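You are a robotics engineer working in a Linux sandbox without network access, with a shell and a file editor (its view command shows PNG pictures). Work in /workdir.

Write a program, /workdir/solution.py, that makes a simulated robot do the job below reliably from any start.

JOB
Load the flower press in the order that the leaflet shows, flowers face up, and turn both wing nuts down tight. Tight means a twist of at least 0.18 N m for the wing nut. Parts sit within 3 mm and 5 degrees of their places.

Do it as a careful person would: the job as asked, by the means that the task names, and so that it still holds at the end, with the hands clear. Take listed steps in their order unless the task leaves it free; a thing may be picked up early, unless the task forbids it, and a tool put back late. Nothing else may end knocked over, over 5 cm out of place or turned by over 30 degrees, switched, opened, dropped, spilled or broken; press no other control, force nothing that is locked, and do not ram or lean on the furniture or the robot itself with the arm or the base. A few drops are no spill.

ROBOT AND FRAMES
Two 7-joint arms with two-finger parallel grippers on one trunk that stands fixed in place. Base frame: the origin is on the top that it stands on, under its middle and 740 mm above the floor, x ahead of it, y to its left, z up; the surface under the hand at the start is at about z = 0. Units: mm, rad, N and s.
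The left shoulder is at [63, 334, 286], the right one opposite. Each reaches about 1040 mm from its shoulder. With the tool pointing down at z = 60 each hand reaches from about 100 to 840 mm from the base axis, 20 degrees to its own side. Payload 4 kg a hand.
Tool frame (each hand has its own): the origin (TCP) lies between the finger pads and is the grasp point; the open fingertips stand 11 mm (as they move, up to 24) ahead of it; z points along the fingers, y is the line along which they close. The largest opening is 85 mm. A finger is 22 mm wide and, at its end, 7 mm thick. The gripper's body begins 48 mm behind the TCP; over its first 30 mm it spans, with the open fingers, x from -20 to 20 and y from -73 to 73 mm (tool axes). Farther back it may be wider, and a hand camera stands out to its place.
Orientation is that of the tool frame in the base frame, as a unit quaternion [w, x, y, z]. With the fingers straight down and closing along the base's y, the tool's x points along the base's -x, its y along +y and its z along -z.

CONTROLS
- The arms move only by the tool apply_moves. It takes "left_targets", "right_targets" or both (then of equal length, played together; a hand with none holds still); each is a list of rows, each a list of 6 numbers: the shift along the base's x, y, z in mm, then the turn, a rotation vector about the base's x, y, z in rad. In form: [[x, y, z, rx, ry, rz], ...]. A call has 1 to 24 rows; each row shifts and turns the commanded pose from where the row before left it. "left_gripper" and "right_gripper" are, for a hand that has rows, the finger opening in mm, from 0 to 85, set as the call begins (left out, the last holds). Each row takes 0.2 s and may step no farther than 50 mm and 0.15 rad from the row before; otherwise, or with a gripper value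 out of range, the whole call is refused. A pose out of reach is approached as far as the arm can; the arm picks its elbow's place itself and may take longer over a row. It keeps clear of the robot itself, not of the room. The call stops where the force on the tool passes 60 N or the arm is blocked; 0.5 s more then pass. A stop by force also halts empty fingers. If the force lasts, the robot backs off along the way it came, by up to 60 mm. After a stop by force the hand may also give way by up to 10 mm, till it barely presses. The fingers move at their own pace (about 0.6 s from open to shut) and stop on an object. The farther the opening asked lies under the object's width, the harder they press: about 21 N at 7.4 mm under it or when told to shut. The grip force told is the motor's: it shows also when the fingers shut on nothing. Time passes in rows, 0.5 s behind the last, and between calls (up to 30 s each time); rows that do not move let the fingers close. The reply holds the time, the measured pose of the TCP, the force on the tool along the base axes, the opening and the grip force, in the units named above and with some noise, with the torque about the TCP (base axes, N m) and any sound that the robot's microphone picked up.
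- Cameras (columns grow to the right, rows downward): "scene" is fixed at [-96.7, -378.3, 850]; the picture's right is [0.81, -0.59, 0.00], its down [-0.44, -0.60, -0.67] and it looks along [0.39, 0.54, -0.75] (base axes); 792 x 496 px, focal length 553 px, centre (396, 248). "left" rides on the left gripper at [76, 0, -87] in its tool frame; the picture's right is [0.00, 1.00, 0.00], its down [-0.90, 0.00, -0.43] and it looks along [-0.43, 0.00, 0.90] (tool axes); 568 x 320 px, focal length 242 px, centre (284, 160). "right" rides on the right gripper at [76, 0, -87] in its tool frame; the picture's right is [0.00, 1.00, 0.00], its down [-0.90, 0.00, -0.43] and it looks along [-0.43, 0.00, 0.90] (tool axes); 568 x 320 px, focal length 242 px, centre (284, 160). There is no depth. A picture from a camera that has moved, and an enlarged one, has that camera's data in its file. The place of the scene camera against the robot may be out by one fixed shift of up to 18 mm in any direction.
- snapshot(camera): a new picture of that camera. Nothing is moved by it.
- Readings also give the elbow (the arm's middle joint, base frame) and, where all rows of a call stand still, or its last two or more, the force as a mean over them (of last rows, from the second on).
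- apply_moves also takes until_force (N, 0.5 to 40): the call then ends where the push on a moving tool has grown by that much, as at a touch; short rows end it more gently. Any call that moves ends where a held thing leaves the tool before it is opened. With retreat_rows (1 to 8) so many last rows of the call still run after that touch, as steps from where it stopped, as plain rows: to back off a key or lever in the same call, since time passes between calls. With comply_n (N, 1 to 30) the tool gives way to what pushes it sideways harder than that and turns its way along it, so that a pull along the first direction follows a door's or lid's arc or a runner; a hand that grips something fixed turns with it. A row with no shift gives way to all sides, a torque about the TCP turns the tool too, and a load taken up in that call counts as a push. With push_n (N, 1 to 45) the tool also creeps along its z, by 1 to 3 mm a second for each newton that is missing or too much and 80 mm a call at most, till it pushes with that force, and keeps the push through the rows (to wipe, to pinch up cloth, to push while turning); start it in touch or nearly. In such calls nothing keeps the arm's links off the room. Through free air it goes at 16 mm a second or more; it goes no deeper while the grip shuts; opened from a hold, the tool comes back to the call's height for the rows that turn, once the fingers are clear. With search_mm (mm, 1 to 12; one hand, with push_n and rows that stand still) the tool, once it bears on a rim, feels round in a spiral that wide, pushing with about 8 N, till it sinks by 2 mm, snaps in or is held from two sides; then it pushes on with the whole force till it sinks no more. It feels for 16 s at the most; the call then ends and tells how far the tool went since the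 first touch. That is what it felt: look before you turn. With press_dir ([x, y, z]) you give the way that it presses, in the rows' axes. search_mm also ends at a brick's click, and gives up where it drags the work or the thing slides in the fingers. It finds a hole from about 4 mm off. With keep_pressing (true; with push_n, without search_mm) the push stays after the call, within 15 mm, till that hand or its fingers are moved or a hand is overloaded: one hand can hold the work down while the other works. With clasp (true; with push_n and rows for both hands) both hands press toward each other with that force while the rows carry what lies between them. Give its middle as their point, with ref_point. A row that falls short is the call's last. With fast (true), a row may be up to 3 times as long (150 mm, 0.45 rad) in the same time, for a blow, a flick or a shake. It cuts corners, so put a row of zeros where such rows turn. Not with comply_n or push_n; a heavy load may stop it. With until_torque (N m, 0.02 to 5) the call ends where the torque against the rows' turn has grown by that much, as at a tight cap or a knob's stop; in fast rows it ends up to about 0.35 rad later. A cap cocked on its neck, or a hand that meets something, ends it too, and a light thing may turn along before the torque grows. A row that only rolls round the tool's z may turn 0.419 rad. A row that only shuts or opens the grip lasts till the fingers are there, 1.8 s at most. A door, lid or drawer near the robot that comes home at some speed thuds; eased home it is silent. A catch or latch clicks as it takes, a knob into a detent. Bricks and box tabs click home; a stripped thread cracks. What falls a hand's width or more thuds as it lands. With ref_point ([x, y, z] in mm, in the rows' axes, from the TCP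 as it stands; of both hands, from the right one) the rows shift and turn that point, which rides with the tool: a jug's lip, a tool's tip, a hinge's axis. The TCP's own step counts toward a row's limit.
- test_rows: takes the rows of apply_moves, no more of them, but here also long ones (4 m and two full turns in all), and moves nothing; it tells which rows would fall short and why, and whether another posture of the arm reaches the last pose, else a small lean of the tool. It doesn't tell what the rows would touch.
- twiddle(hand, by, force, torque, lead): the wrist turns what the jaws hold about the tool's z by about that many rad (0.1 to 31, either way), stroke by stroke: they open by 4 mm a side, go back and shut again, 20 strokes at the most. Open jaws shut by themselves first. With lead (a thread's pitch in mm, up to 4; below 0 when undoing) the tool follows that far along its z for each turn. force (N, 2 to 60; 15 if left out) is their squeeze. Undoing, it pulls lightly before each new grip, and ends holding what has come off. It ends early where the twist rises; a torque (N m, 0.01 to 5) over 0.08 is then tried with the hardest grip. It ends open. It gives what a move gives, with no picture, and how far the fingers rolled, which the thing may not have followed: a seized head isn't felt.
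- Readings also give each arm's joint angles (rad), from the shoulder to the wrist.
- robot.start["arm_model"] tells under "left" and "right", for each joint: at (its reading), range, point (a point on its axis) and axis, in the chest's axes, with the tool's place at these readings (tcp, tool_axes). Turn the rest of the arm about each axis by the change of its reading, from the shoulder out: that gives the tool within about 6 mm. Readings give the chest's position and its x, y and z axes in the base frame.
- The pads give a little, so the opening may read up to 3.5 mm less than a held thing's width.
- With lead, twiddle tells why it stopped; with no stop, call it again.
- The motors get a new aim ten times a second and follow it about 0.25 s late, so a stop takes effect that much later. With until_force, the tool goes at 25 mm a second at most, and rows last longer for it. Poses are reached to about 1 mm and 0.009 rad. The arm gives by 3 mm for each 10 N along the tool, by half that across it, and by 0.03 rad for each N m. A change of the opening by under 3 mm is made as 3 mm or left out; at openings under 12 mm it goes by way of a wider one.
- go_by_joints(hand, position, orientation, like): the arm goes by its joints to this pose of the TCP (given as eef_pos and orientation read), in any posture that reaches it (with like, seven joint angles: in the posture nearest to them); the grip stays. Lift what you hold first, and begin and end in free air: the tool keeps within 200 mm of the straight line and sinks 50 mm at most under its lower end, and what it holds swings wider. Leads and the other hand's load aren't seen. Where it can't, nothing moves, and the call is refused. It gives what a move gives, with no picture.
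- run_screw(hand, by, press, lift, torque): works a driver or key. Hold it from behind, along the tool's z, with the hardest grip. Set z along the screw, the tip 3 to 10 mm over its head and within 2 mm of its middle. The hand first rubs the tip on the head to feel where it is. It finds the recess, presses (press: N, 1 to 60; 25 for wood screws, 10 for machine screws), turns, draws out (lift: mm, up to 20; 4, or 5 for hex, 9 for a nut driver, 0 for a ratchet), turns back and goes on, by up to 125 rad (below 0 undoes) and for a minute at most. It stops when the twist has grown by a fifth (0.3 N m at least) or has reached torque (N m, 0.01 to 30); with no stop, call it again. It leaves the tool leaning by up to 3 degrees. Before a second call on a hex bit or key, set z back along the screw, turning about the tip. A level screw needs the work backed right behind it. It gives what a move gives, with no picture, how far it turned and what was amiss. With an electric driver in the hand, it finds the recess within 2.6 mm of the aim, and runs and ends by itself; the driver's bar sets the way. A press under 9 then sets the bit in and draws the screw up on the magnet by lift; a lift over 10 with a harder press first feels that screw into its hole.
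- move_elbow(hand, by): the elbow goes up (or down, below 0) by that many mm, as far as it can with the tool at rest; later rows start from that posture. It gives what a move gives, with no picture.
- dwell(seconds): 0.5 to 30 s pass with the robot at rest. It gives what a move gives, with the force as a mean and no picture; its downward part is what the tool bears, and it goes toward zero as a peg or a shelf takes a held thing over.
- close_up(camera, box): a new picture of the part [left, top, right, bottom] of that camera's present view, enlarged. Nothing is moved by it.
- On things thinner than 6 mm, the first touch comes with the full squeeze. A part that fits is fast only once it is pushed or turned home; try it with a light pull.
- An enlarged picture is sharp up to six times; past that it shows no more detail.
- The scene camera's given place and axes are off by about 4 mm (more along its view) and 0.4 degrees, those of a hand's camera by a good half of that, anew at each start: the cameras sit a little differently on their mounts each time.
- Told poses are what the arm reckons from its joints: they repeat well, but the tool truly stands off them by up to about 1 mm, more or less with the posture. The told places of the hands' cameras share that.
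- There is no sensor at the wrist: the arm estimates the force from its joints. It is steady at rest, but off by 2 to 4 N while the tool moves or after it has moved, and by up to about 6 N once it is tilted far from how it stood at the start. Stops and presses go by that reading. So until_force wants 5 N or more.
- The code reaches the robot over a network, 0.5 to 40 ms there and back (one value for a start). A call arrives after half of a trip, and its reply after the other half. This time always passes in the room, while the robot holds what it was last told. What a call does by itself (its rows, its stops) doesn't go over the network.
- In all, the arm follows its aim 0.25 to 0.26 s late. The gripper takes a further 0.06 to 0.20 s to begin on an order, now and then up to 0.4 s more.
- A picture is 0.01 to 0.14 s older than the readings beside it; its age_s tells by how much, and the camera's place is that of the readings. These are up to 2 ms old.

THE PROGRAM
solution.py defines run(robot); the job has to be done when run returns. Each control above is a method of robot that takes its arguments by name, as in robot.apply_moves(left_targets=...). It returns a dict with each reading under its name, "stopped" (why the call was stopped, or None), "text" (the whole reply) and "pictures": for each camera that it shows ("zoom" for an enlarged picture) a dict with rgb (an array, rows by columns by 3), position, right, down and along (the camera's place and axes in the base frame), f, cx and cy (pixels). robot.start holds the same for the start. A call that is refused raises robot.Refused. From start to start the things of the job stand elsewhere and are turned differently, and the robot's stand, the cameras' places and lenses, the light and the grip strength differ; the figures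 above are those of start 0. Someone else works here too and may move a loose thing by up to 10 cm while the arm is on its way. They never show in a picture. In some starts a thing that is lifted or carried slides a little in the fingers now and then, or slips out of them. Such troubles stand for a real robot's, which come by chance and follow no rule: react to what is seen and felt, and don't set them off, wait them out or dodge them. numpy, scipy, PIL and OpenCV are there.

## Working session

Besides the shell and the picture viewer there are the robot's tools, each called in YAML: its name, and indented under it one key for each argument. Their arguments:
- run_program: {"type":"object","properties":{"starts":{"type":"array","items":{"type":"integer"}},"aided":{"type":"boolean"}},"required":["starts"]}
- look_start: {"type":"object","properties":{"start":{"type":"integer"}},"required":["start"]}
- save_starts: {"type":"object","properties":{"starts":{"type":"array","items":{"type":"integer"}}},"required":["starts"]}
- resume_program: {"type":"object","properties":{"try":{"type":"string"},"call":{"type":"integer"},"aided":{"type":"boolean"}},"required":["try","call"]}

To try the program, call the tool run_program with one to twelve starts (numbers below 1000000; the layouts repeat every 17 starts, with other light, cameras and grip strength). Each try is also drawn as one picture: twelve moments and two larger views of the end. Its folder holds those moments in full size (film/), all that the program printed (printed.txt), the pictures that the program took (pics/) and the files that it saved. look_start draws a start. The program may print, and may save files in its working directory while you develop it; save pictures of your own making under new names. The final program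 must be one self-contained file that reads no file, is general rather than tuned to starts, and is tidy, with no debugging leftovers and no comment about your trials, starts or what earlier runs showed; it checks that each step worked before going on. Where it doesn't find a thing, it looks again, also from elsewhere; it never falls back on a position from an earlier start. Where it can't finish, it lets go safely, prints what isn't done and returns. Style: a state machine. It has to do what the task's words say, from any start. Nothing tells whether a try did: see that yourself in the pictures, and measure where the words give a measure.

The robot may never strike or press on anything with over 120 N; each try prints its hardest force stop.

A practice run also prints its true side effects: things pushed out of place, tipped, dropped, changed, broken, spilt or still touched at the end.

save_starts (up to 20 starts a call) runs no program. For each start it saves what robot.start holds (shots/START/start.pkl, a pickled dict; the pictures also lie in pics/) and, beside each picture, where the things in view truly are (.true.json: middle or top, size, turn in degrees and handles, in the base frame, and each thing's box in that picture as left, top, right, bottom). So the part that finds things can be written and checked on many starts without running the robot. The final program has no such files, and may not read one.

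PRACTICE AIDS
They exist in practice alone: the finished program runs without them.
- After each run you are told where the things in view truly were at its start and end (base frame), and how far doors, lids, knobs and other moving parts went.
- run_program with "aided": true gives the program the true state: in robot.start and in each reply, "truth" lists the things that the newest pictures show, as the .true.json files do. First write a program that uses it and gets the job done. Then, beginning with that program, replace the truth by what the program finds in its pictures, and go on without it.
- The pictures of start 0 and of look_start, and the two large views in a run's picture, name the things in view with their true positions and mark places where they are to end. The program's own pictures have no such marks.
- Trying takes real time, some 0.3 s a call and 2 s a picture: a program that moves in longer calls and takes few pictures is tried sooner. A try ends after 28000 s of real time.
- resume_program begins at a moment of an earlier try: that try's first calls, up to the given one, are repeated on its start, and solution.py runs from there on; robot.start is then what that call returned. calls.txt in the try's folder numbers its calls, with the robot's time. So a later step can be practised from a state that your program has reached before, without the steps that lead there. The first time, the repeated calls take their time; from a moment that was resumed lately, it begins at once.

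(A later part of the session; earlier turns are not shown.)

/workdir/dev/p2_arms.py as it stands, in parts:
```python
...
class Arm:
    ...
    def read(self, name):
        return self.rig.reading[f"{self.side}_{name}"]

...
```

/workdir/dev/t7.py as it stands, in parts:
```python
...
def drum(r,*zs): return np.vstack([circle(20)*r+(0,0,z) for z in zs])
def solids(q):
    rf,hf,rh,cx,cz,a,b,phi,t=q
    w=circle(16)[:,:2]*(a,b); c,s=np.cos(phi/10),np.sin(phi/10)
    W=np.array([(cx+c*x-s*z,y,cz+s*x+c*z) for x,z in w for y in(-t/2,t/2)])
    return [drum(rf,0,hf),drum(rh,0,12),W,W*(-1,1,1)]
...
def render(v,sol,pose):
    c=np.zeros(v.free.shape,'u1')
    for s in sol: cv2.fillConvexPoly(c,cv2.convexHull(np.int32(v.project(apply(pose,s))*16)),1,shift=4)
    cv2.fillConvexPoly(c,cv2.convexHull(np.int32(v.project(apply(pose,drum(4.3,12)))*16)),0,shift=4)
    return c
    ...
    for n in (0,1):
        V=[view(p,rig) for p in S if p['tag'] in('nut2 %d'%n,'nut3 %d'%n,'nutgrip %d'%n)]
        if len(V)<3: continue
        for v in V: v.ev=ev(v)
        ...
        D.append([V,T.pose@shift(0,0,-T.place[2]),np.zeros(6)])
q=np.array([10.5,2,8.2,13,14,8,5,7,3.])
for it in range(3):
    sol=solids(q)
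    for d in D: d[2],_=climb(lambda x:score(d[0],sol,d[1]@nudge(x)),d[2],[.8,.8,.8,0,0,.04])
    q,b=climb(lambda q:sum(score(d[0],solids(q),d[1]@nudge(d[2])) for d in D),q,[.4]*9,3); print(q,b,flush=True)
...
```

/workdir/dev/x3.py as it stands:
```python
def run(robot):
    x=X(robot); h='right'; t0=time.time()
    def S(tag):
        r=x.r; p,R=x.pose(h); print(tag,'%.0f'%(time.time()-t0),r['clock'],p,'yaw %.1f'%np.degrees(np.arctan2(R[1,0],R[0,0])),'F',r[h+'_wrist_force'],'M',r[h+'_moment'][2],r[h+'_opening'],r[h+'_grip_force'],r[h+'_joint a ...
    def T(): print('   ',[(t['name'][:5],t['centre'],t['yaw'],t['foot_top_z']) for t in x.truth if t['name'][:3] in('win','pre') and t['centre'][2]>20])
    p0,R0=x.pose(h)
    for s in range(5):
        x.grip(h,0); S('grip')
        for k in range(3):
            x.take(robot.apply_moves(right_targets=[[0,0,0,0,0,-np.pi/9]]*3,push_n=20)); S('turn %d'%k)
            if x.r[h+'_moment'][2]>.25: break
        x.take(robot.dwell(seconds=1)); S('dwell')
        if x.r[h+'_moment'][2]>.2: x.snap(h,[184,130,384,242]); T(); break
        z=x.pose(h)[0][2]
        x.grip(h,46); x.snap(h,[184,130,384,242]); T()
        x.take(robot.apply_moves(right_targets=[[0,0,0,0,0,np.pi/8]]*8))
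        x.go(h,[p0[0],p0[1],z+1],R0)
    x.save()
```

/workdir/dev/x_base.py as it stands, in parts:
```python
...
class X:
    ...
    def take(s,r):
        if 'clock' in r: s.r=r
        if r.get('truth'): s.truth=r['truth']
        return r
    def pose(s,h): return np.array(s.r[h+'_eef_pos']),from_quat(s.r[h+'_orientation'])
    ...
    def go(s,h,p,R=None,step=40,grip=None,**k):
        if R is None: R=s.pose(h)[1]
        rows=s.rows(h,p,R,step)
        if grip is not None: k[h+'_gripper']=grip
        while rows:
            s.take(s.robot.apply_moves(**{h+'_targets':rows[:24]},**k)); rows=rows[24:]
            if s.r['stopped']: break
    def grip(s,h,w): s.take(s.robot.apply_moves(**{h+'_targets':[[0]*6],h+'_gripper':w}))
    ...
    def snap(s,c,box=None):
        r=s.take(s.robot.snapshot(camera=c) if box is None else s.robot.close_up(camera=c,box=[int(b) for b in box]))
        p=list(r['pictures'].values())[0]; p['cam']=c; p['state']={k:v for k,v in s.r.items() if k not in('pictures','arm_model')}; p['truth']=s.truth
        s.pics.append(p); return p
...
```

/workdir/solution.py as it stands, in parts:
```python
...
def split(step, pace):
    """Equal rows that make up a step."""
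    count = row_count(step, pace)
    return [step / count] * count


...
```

View /workdir/w/a.png

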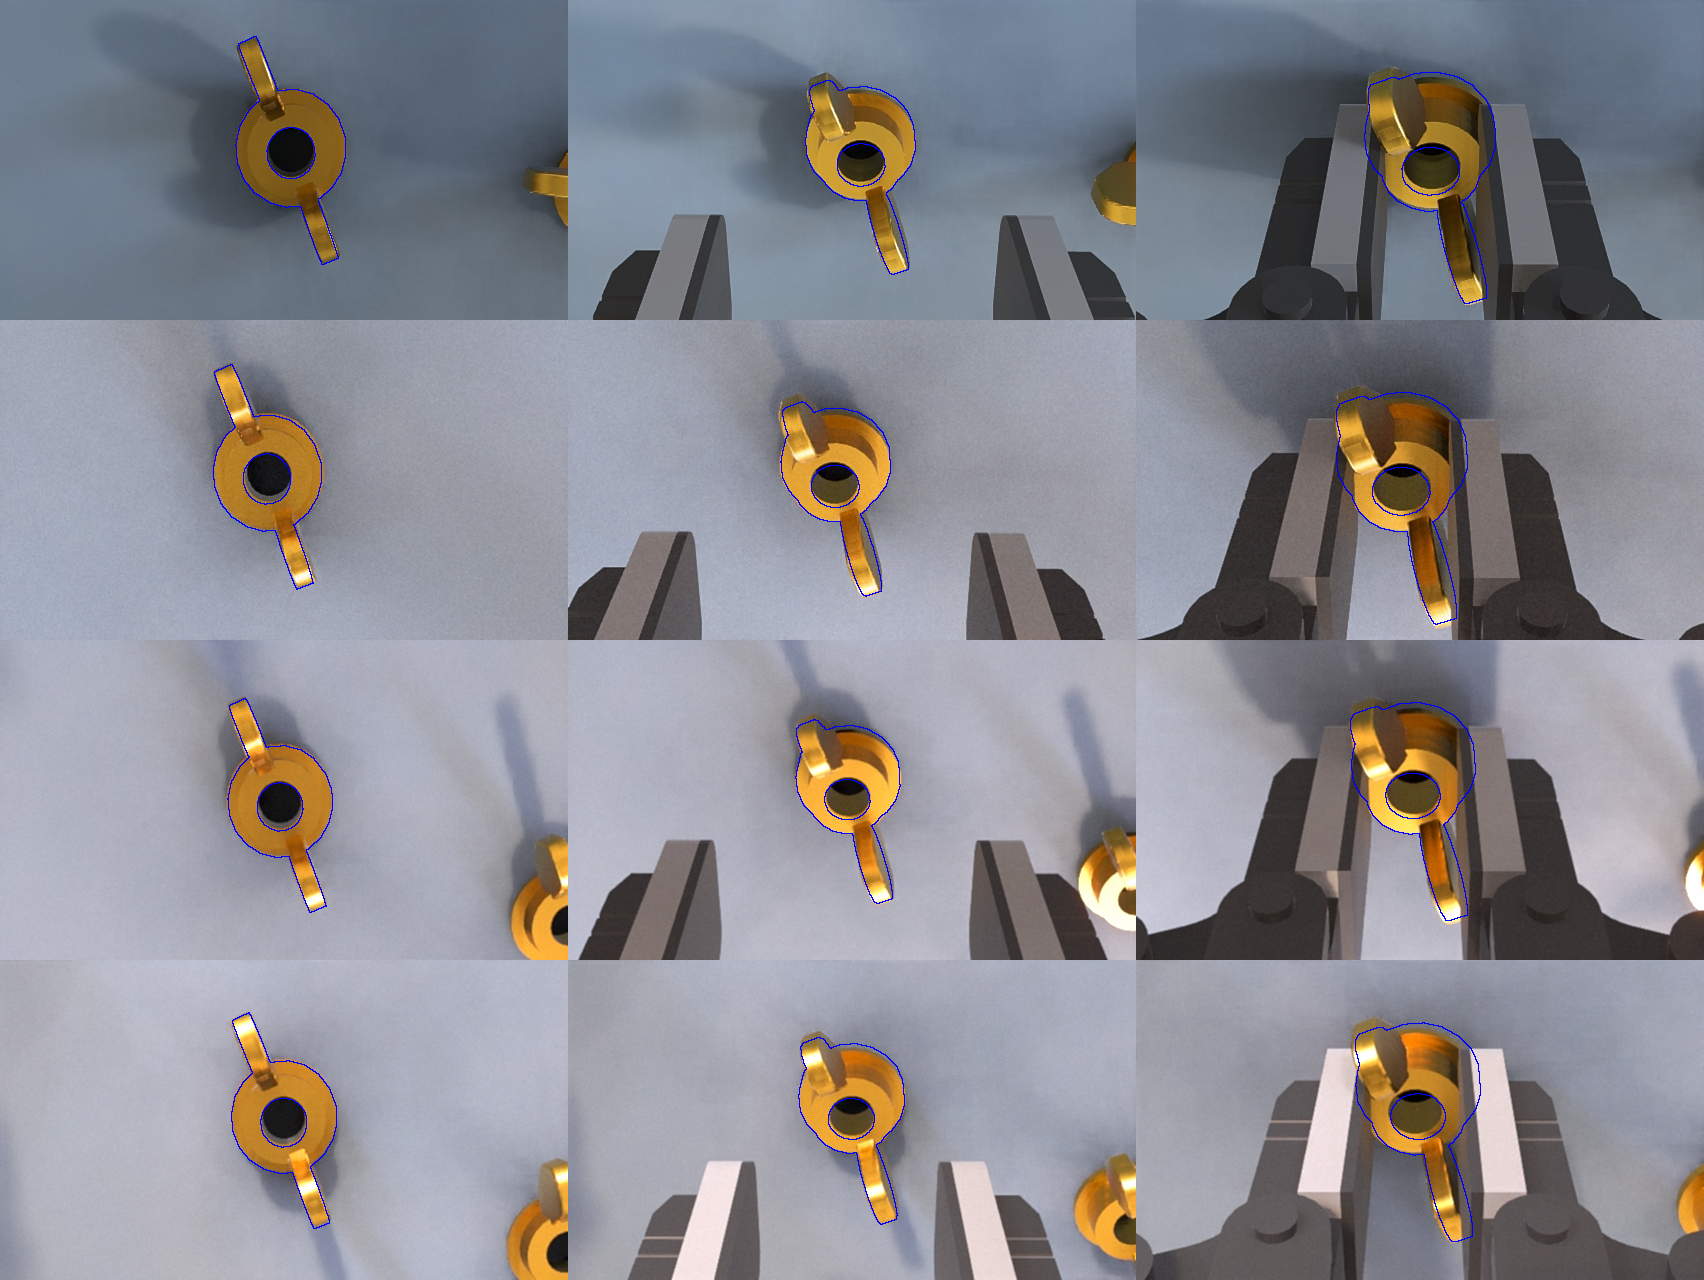

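```bash
cd /workdir && python3 - <<'E'
s=open('dev/t7.py').read()
a=s.index('def solids'); b=s.index('def ev')
s=s[:a]+'''HB=[12,4.3]
def solids(q):
    rf,hf,rh,hh,rb,t=q[:6]; HB[:]=hh,rb
    W=np.array([(x,y,z) for x,z in q[6:].reshape(-1,2) for y in(-t/2,t/2)])
    return [drum(rf,0,hf),drum(rh,0,hh),W,W*(-1,1,1)]
'''+s[b:]
s=s.replace('drum(4.3,12)','drum(HB[1],HB[0])').replace("q=np.array([10.5,2,8.2,13,14,8,5,7,3.])","q=np.array([10.5,2,8.2,11,4.2,3, 7,4, 14,6, 18.5,11, 19.5,16, 17,21, 12,20, 6,11.])")
s=s.replace("[.8,.8,.8,0,0,.04]","[.8,.8,0,0,0,.04]").replace("[.4]*9","[.4]*6+[.8]*14").replace('range(3)','range(5)')
s=s.replace(",'nutgrip %d'%n)]",")]").replace('len(V)<3','len(V)<2').replace('D[:4]','D[:6]')
open('dev/t7.py','w').write(s)
E
time python3 dev/t7.py
```

```text
[10.5  2.5  8.   9.5  3.9  3.1  4.4  8.   9.2 10.8 16.1 14.2 19.5 16.  17.8 20.8 11.8 20.8  6.8 11. ] 290495.59302695625
[10.5  2.4  8.   9.5  3.9  3.1  4.4  8.8  9.2 11.6 15.7 14.2 19.5 16.  17.8 20.8 12.4 21.8  6.8 11. ] 291151.410729765
[10.5  2.4  8.   9.5  3.9  3.1  4.4  8.8  9.2 11.6 15.7 14.2 19.5 16.  17.8 20.8 12.  22.   6.8 11. ] 291222.08164772036
[10.5  2.4  8.   9.5  3.9  3.1  4.4  8.8  9.2 11.6 15.7 14.2 19.5 16.  17.8 20.8 12.  22.   6.8 11. ] 291232.381472597
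[10.5  2.4  8.   9.5  3.9  3.1  4.4  8.8  9.2 11.6 15.7 14.2 19.5 16.  17.8 20.8 12.  22.   6.8 11. ] 291232.381472597
[[-0.1   0.7   0.    0.    0.   -0.01]
 [-0.1   0.9   0.    0.    0.   -0.01]
 [-0.3   0.1   0.    0.    0.    0.01]
 [ 0.   -0.9   0.    0.    0.    0.01]
 [ 0.5   1.3   0.    0.    0.    0.  ]
 [-1.    0.    0.    0.    0.   -0.01]
 [-0.4   0.1   0.    0.    0.   -0.01]
 [-0.1  -0.2   0.    0.    0.    0.  ]
 [-0.7   0.2   0.    0.    0.    0.01]
 [ 0.4  -0.3   0.    0.    0.   -0.01]
 [ 0.7   1.5   0.    0.    0.    0.  ]
 [ 0.   -0.2   0.    0.    0.    0.  ]
 [ 0.2  -0.4   0.    0.    0.    0.01]
 [-0.1   0.    0.    0.    0.   -0.01]
 [-0.9  -0.8   0.    0.    0.   -0.01]
 [-0.1  -1.1   0.    0.    0.   -0.01]]
real	0m25.005s
user	0m24.465s
sys	0m0.430s
```

View /workdir/w/a.png

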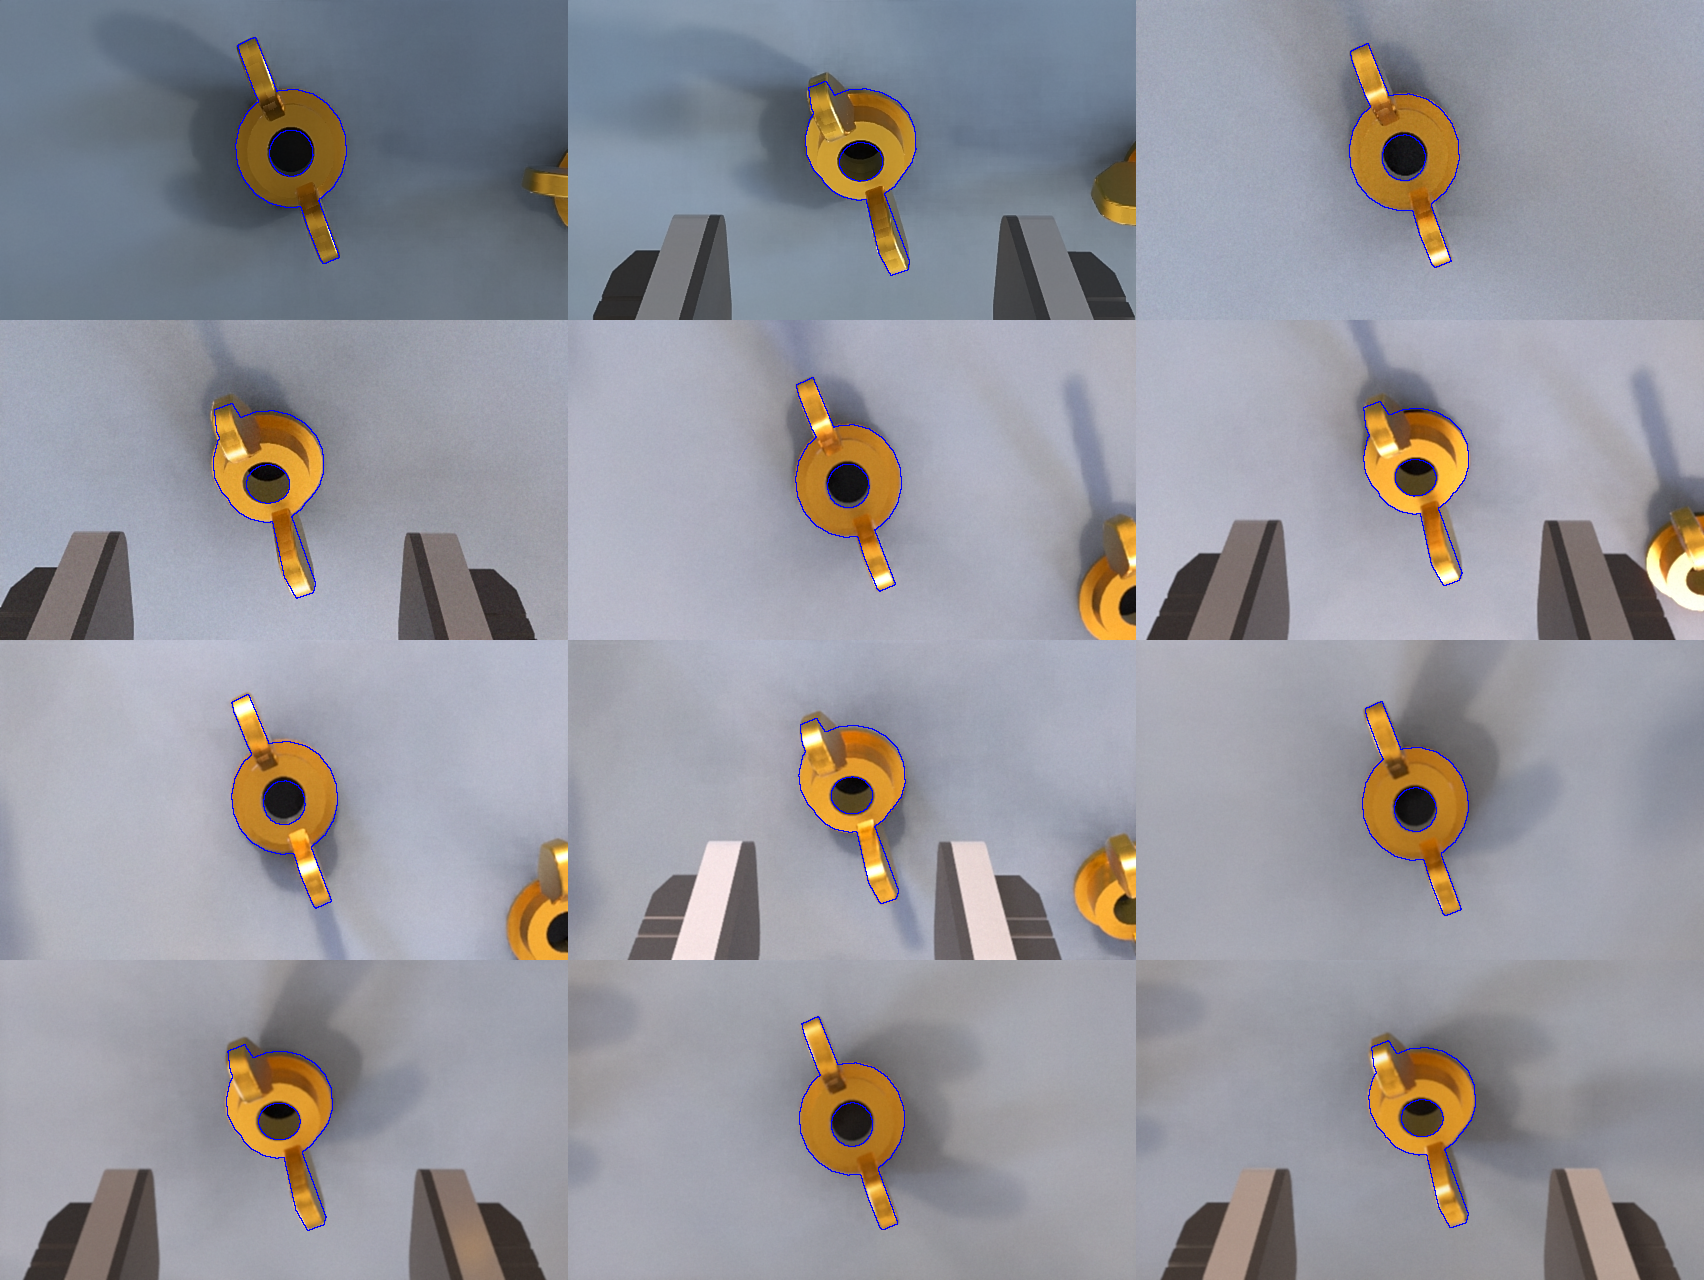

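```bash
cd /workdir && cat dev/x3.py; cat runs/011_start11/printed.txt | cut -c1-200 | tail -30
```

```text
def run(robot):
    x=X(robot); h='right'; t0=time.time()
    def S(tag):
        r=x.r; p,R=x.pose(h); print(tag,'%.0f'%(time.time()-t0),r['clock'],p,'yaw %.1f'%np.degrees(np.arctan2(R[1,0],R[0,0])),'F',r[h+'_wrist_force'],'M',r[h+'_moment'][2],r[h+'_opening'],r[h+'_grip_force'],r[h+'_joint angles'][6],[l[:60] for l in r['text'].split('\n') if not l.startswith(('left_','right_','chest','clock')) and 'joints allow' not in l])
    def T(): print('   ',[(t['name'][:5],t['centre'],t['yaw'],t['foot_top_z']) for t in x.truth if t['name'][:3] in('win','pre') and t['centre'][2]>20])
    p0,R0=x.pose(h)
    for s in range(5):
        x.grip(h,0); S('grip')
        for k in range(3):
            x.take(robot.apply_moves(right_targets=[[0,0,0,0,0,-np.pi/9]]*3,push_n=20)); S('turn %d'%k)
            if x.r[h+'_moment'][2]>.25: break
        x.take(robot.dwell(seconds=1)); S('dwell')
        if x.r[h+'_moment'][2]>.2: x.snap(h,[184,130,384,242]); T(); break
        z=x.pose(h)[0][2]
        x.grip(h,46); x.snap(h,[184,130,384,242]); T()
        x.take(robot.apply_moves(right_targets=[[0,0,0,0,0,np.pi/8]]*8))
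        x.go(h,[p0[0],p0[1],z+1],R0)
    x.save()
grip 2 299.4 [264.3  53.8  74.5] yaw 140.5 F [-1.3, -0.2, 0.0] M -0.02 14.8 24.8 0.353 []
turn 0 9 301.5 [264.4  54.1  74. ] yaw 80.8 F [-1.6, -5.3, 21.6] M -0.07 14.8 24.8 -0.586 []
turn 1 16 303.6 [264.6  54.3  73.9] yaw 21.0 F [-2.6, -4.2, 18.4] M -0.07 14.8 25.4 -1.47 []
turn 2 23 305.7 [264.7  54.3  73.7] yaw -39.0 F [-3.5, -5.2, 20.4] M 0.07 14.8 24.8 -2.285 []
dwell 27 307.2 [264.8  54.4  73.7] yaw -39.2 F [-3.4, -5.0, 20.5] M 0.01 14.8 25.2 -2.286 []
    [('press', [298.0, -18.0, 30.0], -65.0, [0.0, 59.0]), ('wing ', [264.0, 54.0, 58.0], 164.0, [48.0, 69.0])]
grip 51 314.4 [265.3  52.6  73.7] yaw 140.4 F [-2.2, 0.4, 7.7] M 0.03 14.8 25.0 0.382 []
turn 0 56 316.5 [265.4  54.1  73.2] yaw 81.5 F [-2.5, 0.1, 20.7] M 0.52 15.5 24.7 -0.518 []
dwell 60 318.0 [265.5  54.1  73.2] yaw 81.1 F [-3.2, -0.2, 20.8] M 0.37 15.5 24.9 -0.524 []
    [('press', [264.0, -25.0, 30.0], -91.0, [0.0, 59.0]), ('wing ', [265.0, 55.0, 58.0], 109.0, [48.0, 69.0])]
```

```bash
cd /workdir && cat > dev/x4.py <<'E'
def run(robot):
    x=X(robot); h='right'; t0=time.time()
    yaw=lambda: np.degrees(np.arctan2(x.pose(h)[1][1,0],x.pose(h)[1][0,0]))
    M=lambda: x.r[h+'_moment'][2]
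    def many(n=5):
        m=[]
        for i in range(n): x.take(robot.dwell(seconds=.5)); m.append(M())
        return m
    def T(): x.snap(h,[184,130,384,242]); return [(t['centre'][:2],t['yaw']) for t in x.truth if t['name'][:3] in('win','pre') and t['centre'][2]>20]
    p0,R0=x.pose(h)
    print('open',many()); x.take(robot.dwell(seconds=3)); print(M(), x.r['text'][:600])
    x.grip(h,0)
    x.take(robot.apply_moves(right_targets=[[0,0,0,0,0,-np.pi/12]]*12,push_n=20)); print('free',M(),many())
    z=x.pose(h)[0][2]; x.grip(h,46); print('opened',many(),T())
    x.take(robot.apply_moves(right_targets=[[0,0,0,0,0,np.pi/8]]*8)); x.go(h,[p0[0],p0[1],z+1],R0); x.grip(h,0); print('back',many())
    for k in range(16):
        x.take(robot.apply_moves(right_targets=[[0,0,0,0,0,-.03]]*2+[[0]*6]*3,push_n=25,keep_pressing=True)); m=M(); ms=many(3)
        print('%.1f'%yaw(),m,ms,x.r[h+'_opening'],x.r[h+'_wrist_force'][2],T() if k%2 else '',x.r['stopped'] or '',[l for l in x.r['text'].split('\n') if 'sound' in l or 'heard' in l])
    x.grip(h,46); print('opened',many(),T(),time.time()-t0)
E
cat dev/x_base.py dev/x4.py > solution.py
```

```text
(no output)
```

resume_program:
  try: "009_start11"
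  call: 182
  aided: true

```text
start 11: the program ran to its end; ended at 416 s after 107 calls; force stops 0; side effects: fp lid is still touched; picture: runs/016_start11/film.png
truly, at the start (base frame, mm): press base middle [299.0, -19.0, 30.0], turned -65.0 degrees; vent card middle [406.0, -274.0, 14.0], turned -76.0 degrees; violet blotter middle [215.0, 222.0, 14.0], turned -63.0 degrees; felt pad middle [373.0, 301.0, 14.0], turned -63.0 degrees; daisy blotter middle [320.0, -296.0, 14.0], turned -76.0 degrees; vent card middle [294.0, 261.0, 14.0], turned -63.0 degrees; top board middle [491.0, -253.0, 29.0], turned -76.0 degrees; wing nut middle [174.0, 127.0, 11.0], turned 102.0 degrees; wing nut middle [156.0, -65.0, 11.0], turned -50.0 degrees; flower press leaflet middle [615.0, 58.0, 133.0], turned -79.0 degrees; slatted rest middle [406.0, -274.0, 6.0], turned -76.0 degrees; slatted rest middle [294.0, 261.0, 6.0], turned -63.0 degrees
truly, at the end (base frame, mm): press base middle [273.0, -26.0, 30.0], turned -85.0 degrees; vent card middle [273.0, -26.0, 18.0], turned -85.0 degrees; violet blotter middle [273.0, -26.0, 22.0], turned -86.0 degrees; felt pad middle [273.0, -26.0, 26.0], turned -85.0 degrees; top board middle [273.0, -25.0, 53.0], turned -85.0 degrees; wing nut middle [266.0, 54.0, 58.0], turned 113.0 degrees; wing nut middle [156.0, -65.0, 11.0], turned -50.0 degrees; slatted rest middle [294.0, 261.0, 6.0], turned -63.0 degrees; pink letter middle [200.0, 680.0, 42.0], turned -73.0 degrees; wooden bird middle [295.0, 659.0, 22.0], turned -67.0 degrees; teal letter middle [136.0, 586.0, 42.0], turned -83.0 degrees; flower press leaflet middle [615.0, 58.0, 133.0], turned -79.0 degrees; purple letter middle [109.0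, 673.0, 42.0], turned -76.0 degrees; slatted rest middle [406.0, -274.0, 6.0], turned -76.0 degrees
open [-0.06, -0.06, -0.06, -0.06, -0.06]
-0.06 clock: 306.9
left_eef_pos: [251.4, 620.0, 350.4]
left_orientation: [0.004, 0.885, -0.466, 0.001]
left_wrist_force: [1.6, 1.0, -1.8]
left_mean force: [1.54, 0.94, -1.59]
left_moment: [0.09, 0.19, 0.0]
left_opening: 67.5
left_grip_force: 0.0
left_joint angles: [-0.04, 0.126, 1.096, 1.648, -0.113, 1.445, 2.117]
left_elbow: [118.1, 341.0, 703.0]
right_eef_pos: [264.5, 53.7, 74.4]
right_orientation: [0.0, 0.339, 0.941, 0.004]
right_wrist_force: [-1.1, -0.3, -0.4]
right_mean force: [-0.98, -0.3, -0.31]
right_moment: [-0.22, -0.13, -0.06]
right_opening: 46.0
right_grip_force: 0.1
right_joint angles: 
free 0.05 [0.04, 0.02, -0.02, -0.04, -0.06]
opened [-0.16, -0.16, -0.16, -0.16, -0.16] [([298.0, -18.0], -65.0), ([264.0, 54.0], 164.0)]
back [0.05, 0.06, 0.04, 0.03, 0.04]
137.2 0.19 [0.15, 0.13, 0.11] 14.8 24.3   []
133.5 0.14 [0.08, 0.05, 0.03] 14.8 24.4 [([298.0, -19.0], -65.0), ([264.0, 54.0], 157.0)]  []
130.2 0.22 [0.14, 0.11, 0.09] 14.8 23.4   []
126.9 0.3 [0.2, 0.22, 0.15] 15.2 25.1 [([297.0, -18.0], -66.0), ([264.0, 54.0], 151.0)]  []
123.5 0.24 [0.26, 0.16, 0.18] 15.2 25.5   []
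120.3 0.35 [0.2, 0.17, 0.12] 15.2 24.7 [([297.0, -19.0], -66.0), ([265.0, 55.0], 145.0)]  []
116.7 0.43 [0.25, 0.22, 0.21] 15.5 25.5   []
113.4 0.49 [0.36, 0.27, 0.3] 15.5 25.9 [([296.0, -19.0], -67.0), ([265.0, 55.0], 140.0)]  []
110.0 0.4 [0.38, 0.34, 0.25] 15.5 24.1   []
106.4 0.49 [0.36, 0.34, 0.23] 15.5 26.1 [([295.0, -19.0], -68.0), ([265.0, 55.0], 133.0)]  []
103.0 0.59 [0.5, 0.41, 0.39] 16.0 23.2   []
99.5 0.34 [0.28, 0.27, 0.26] 15.5 24.1 [([289.0, -22.0], -73.0), ([265.0, 55.0], 127.0)]  []
96.0 0.29 [0.25, 0.25, 0.25] 15.5 26.0   []
92.8 0.33 [0.27, 0.24, 0.22] 15.5 25.8 [([281.0, -25.0], -79.0), ([266.0, 54.0], 120.0)]  []
89.1 0.48 [0.37, 0.32, 0.31] 15.5 24.1   []
85.9 0.45 [0.34, 0.3, 0.26] 15.5 24.8 [([273.0, -26.0], -85.0), ([266.0, 54.0], 113.0)]  []
opened [-0.09, -0.16, -0.09, -0.14, 0.04] [([273.0, -26.0], -85.0), ([266.0, 54.0], 113.0)] 386.2464997768402
```

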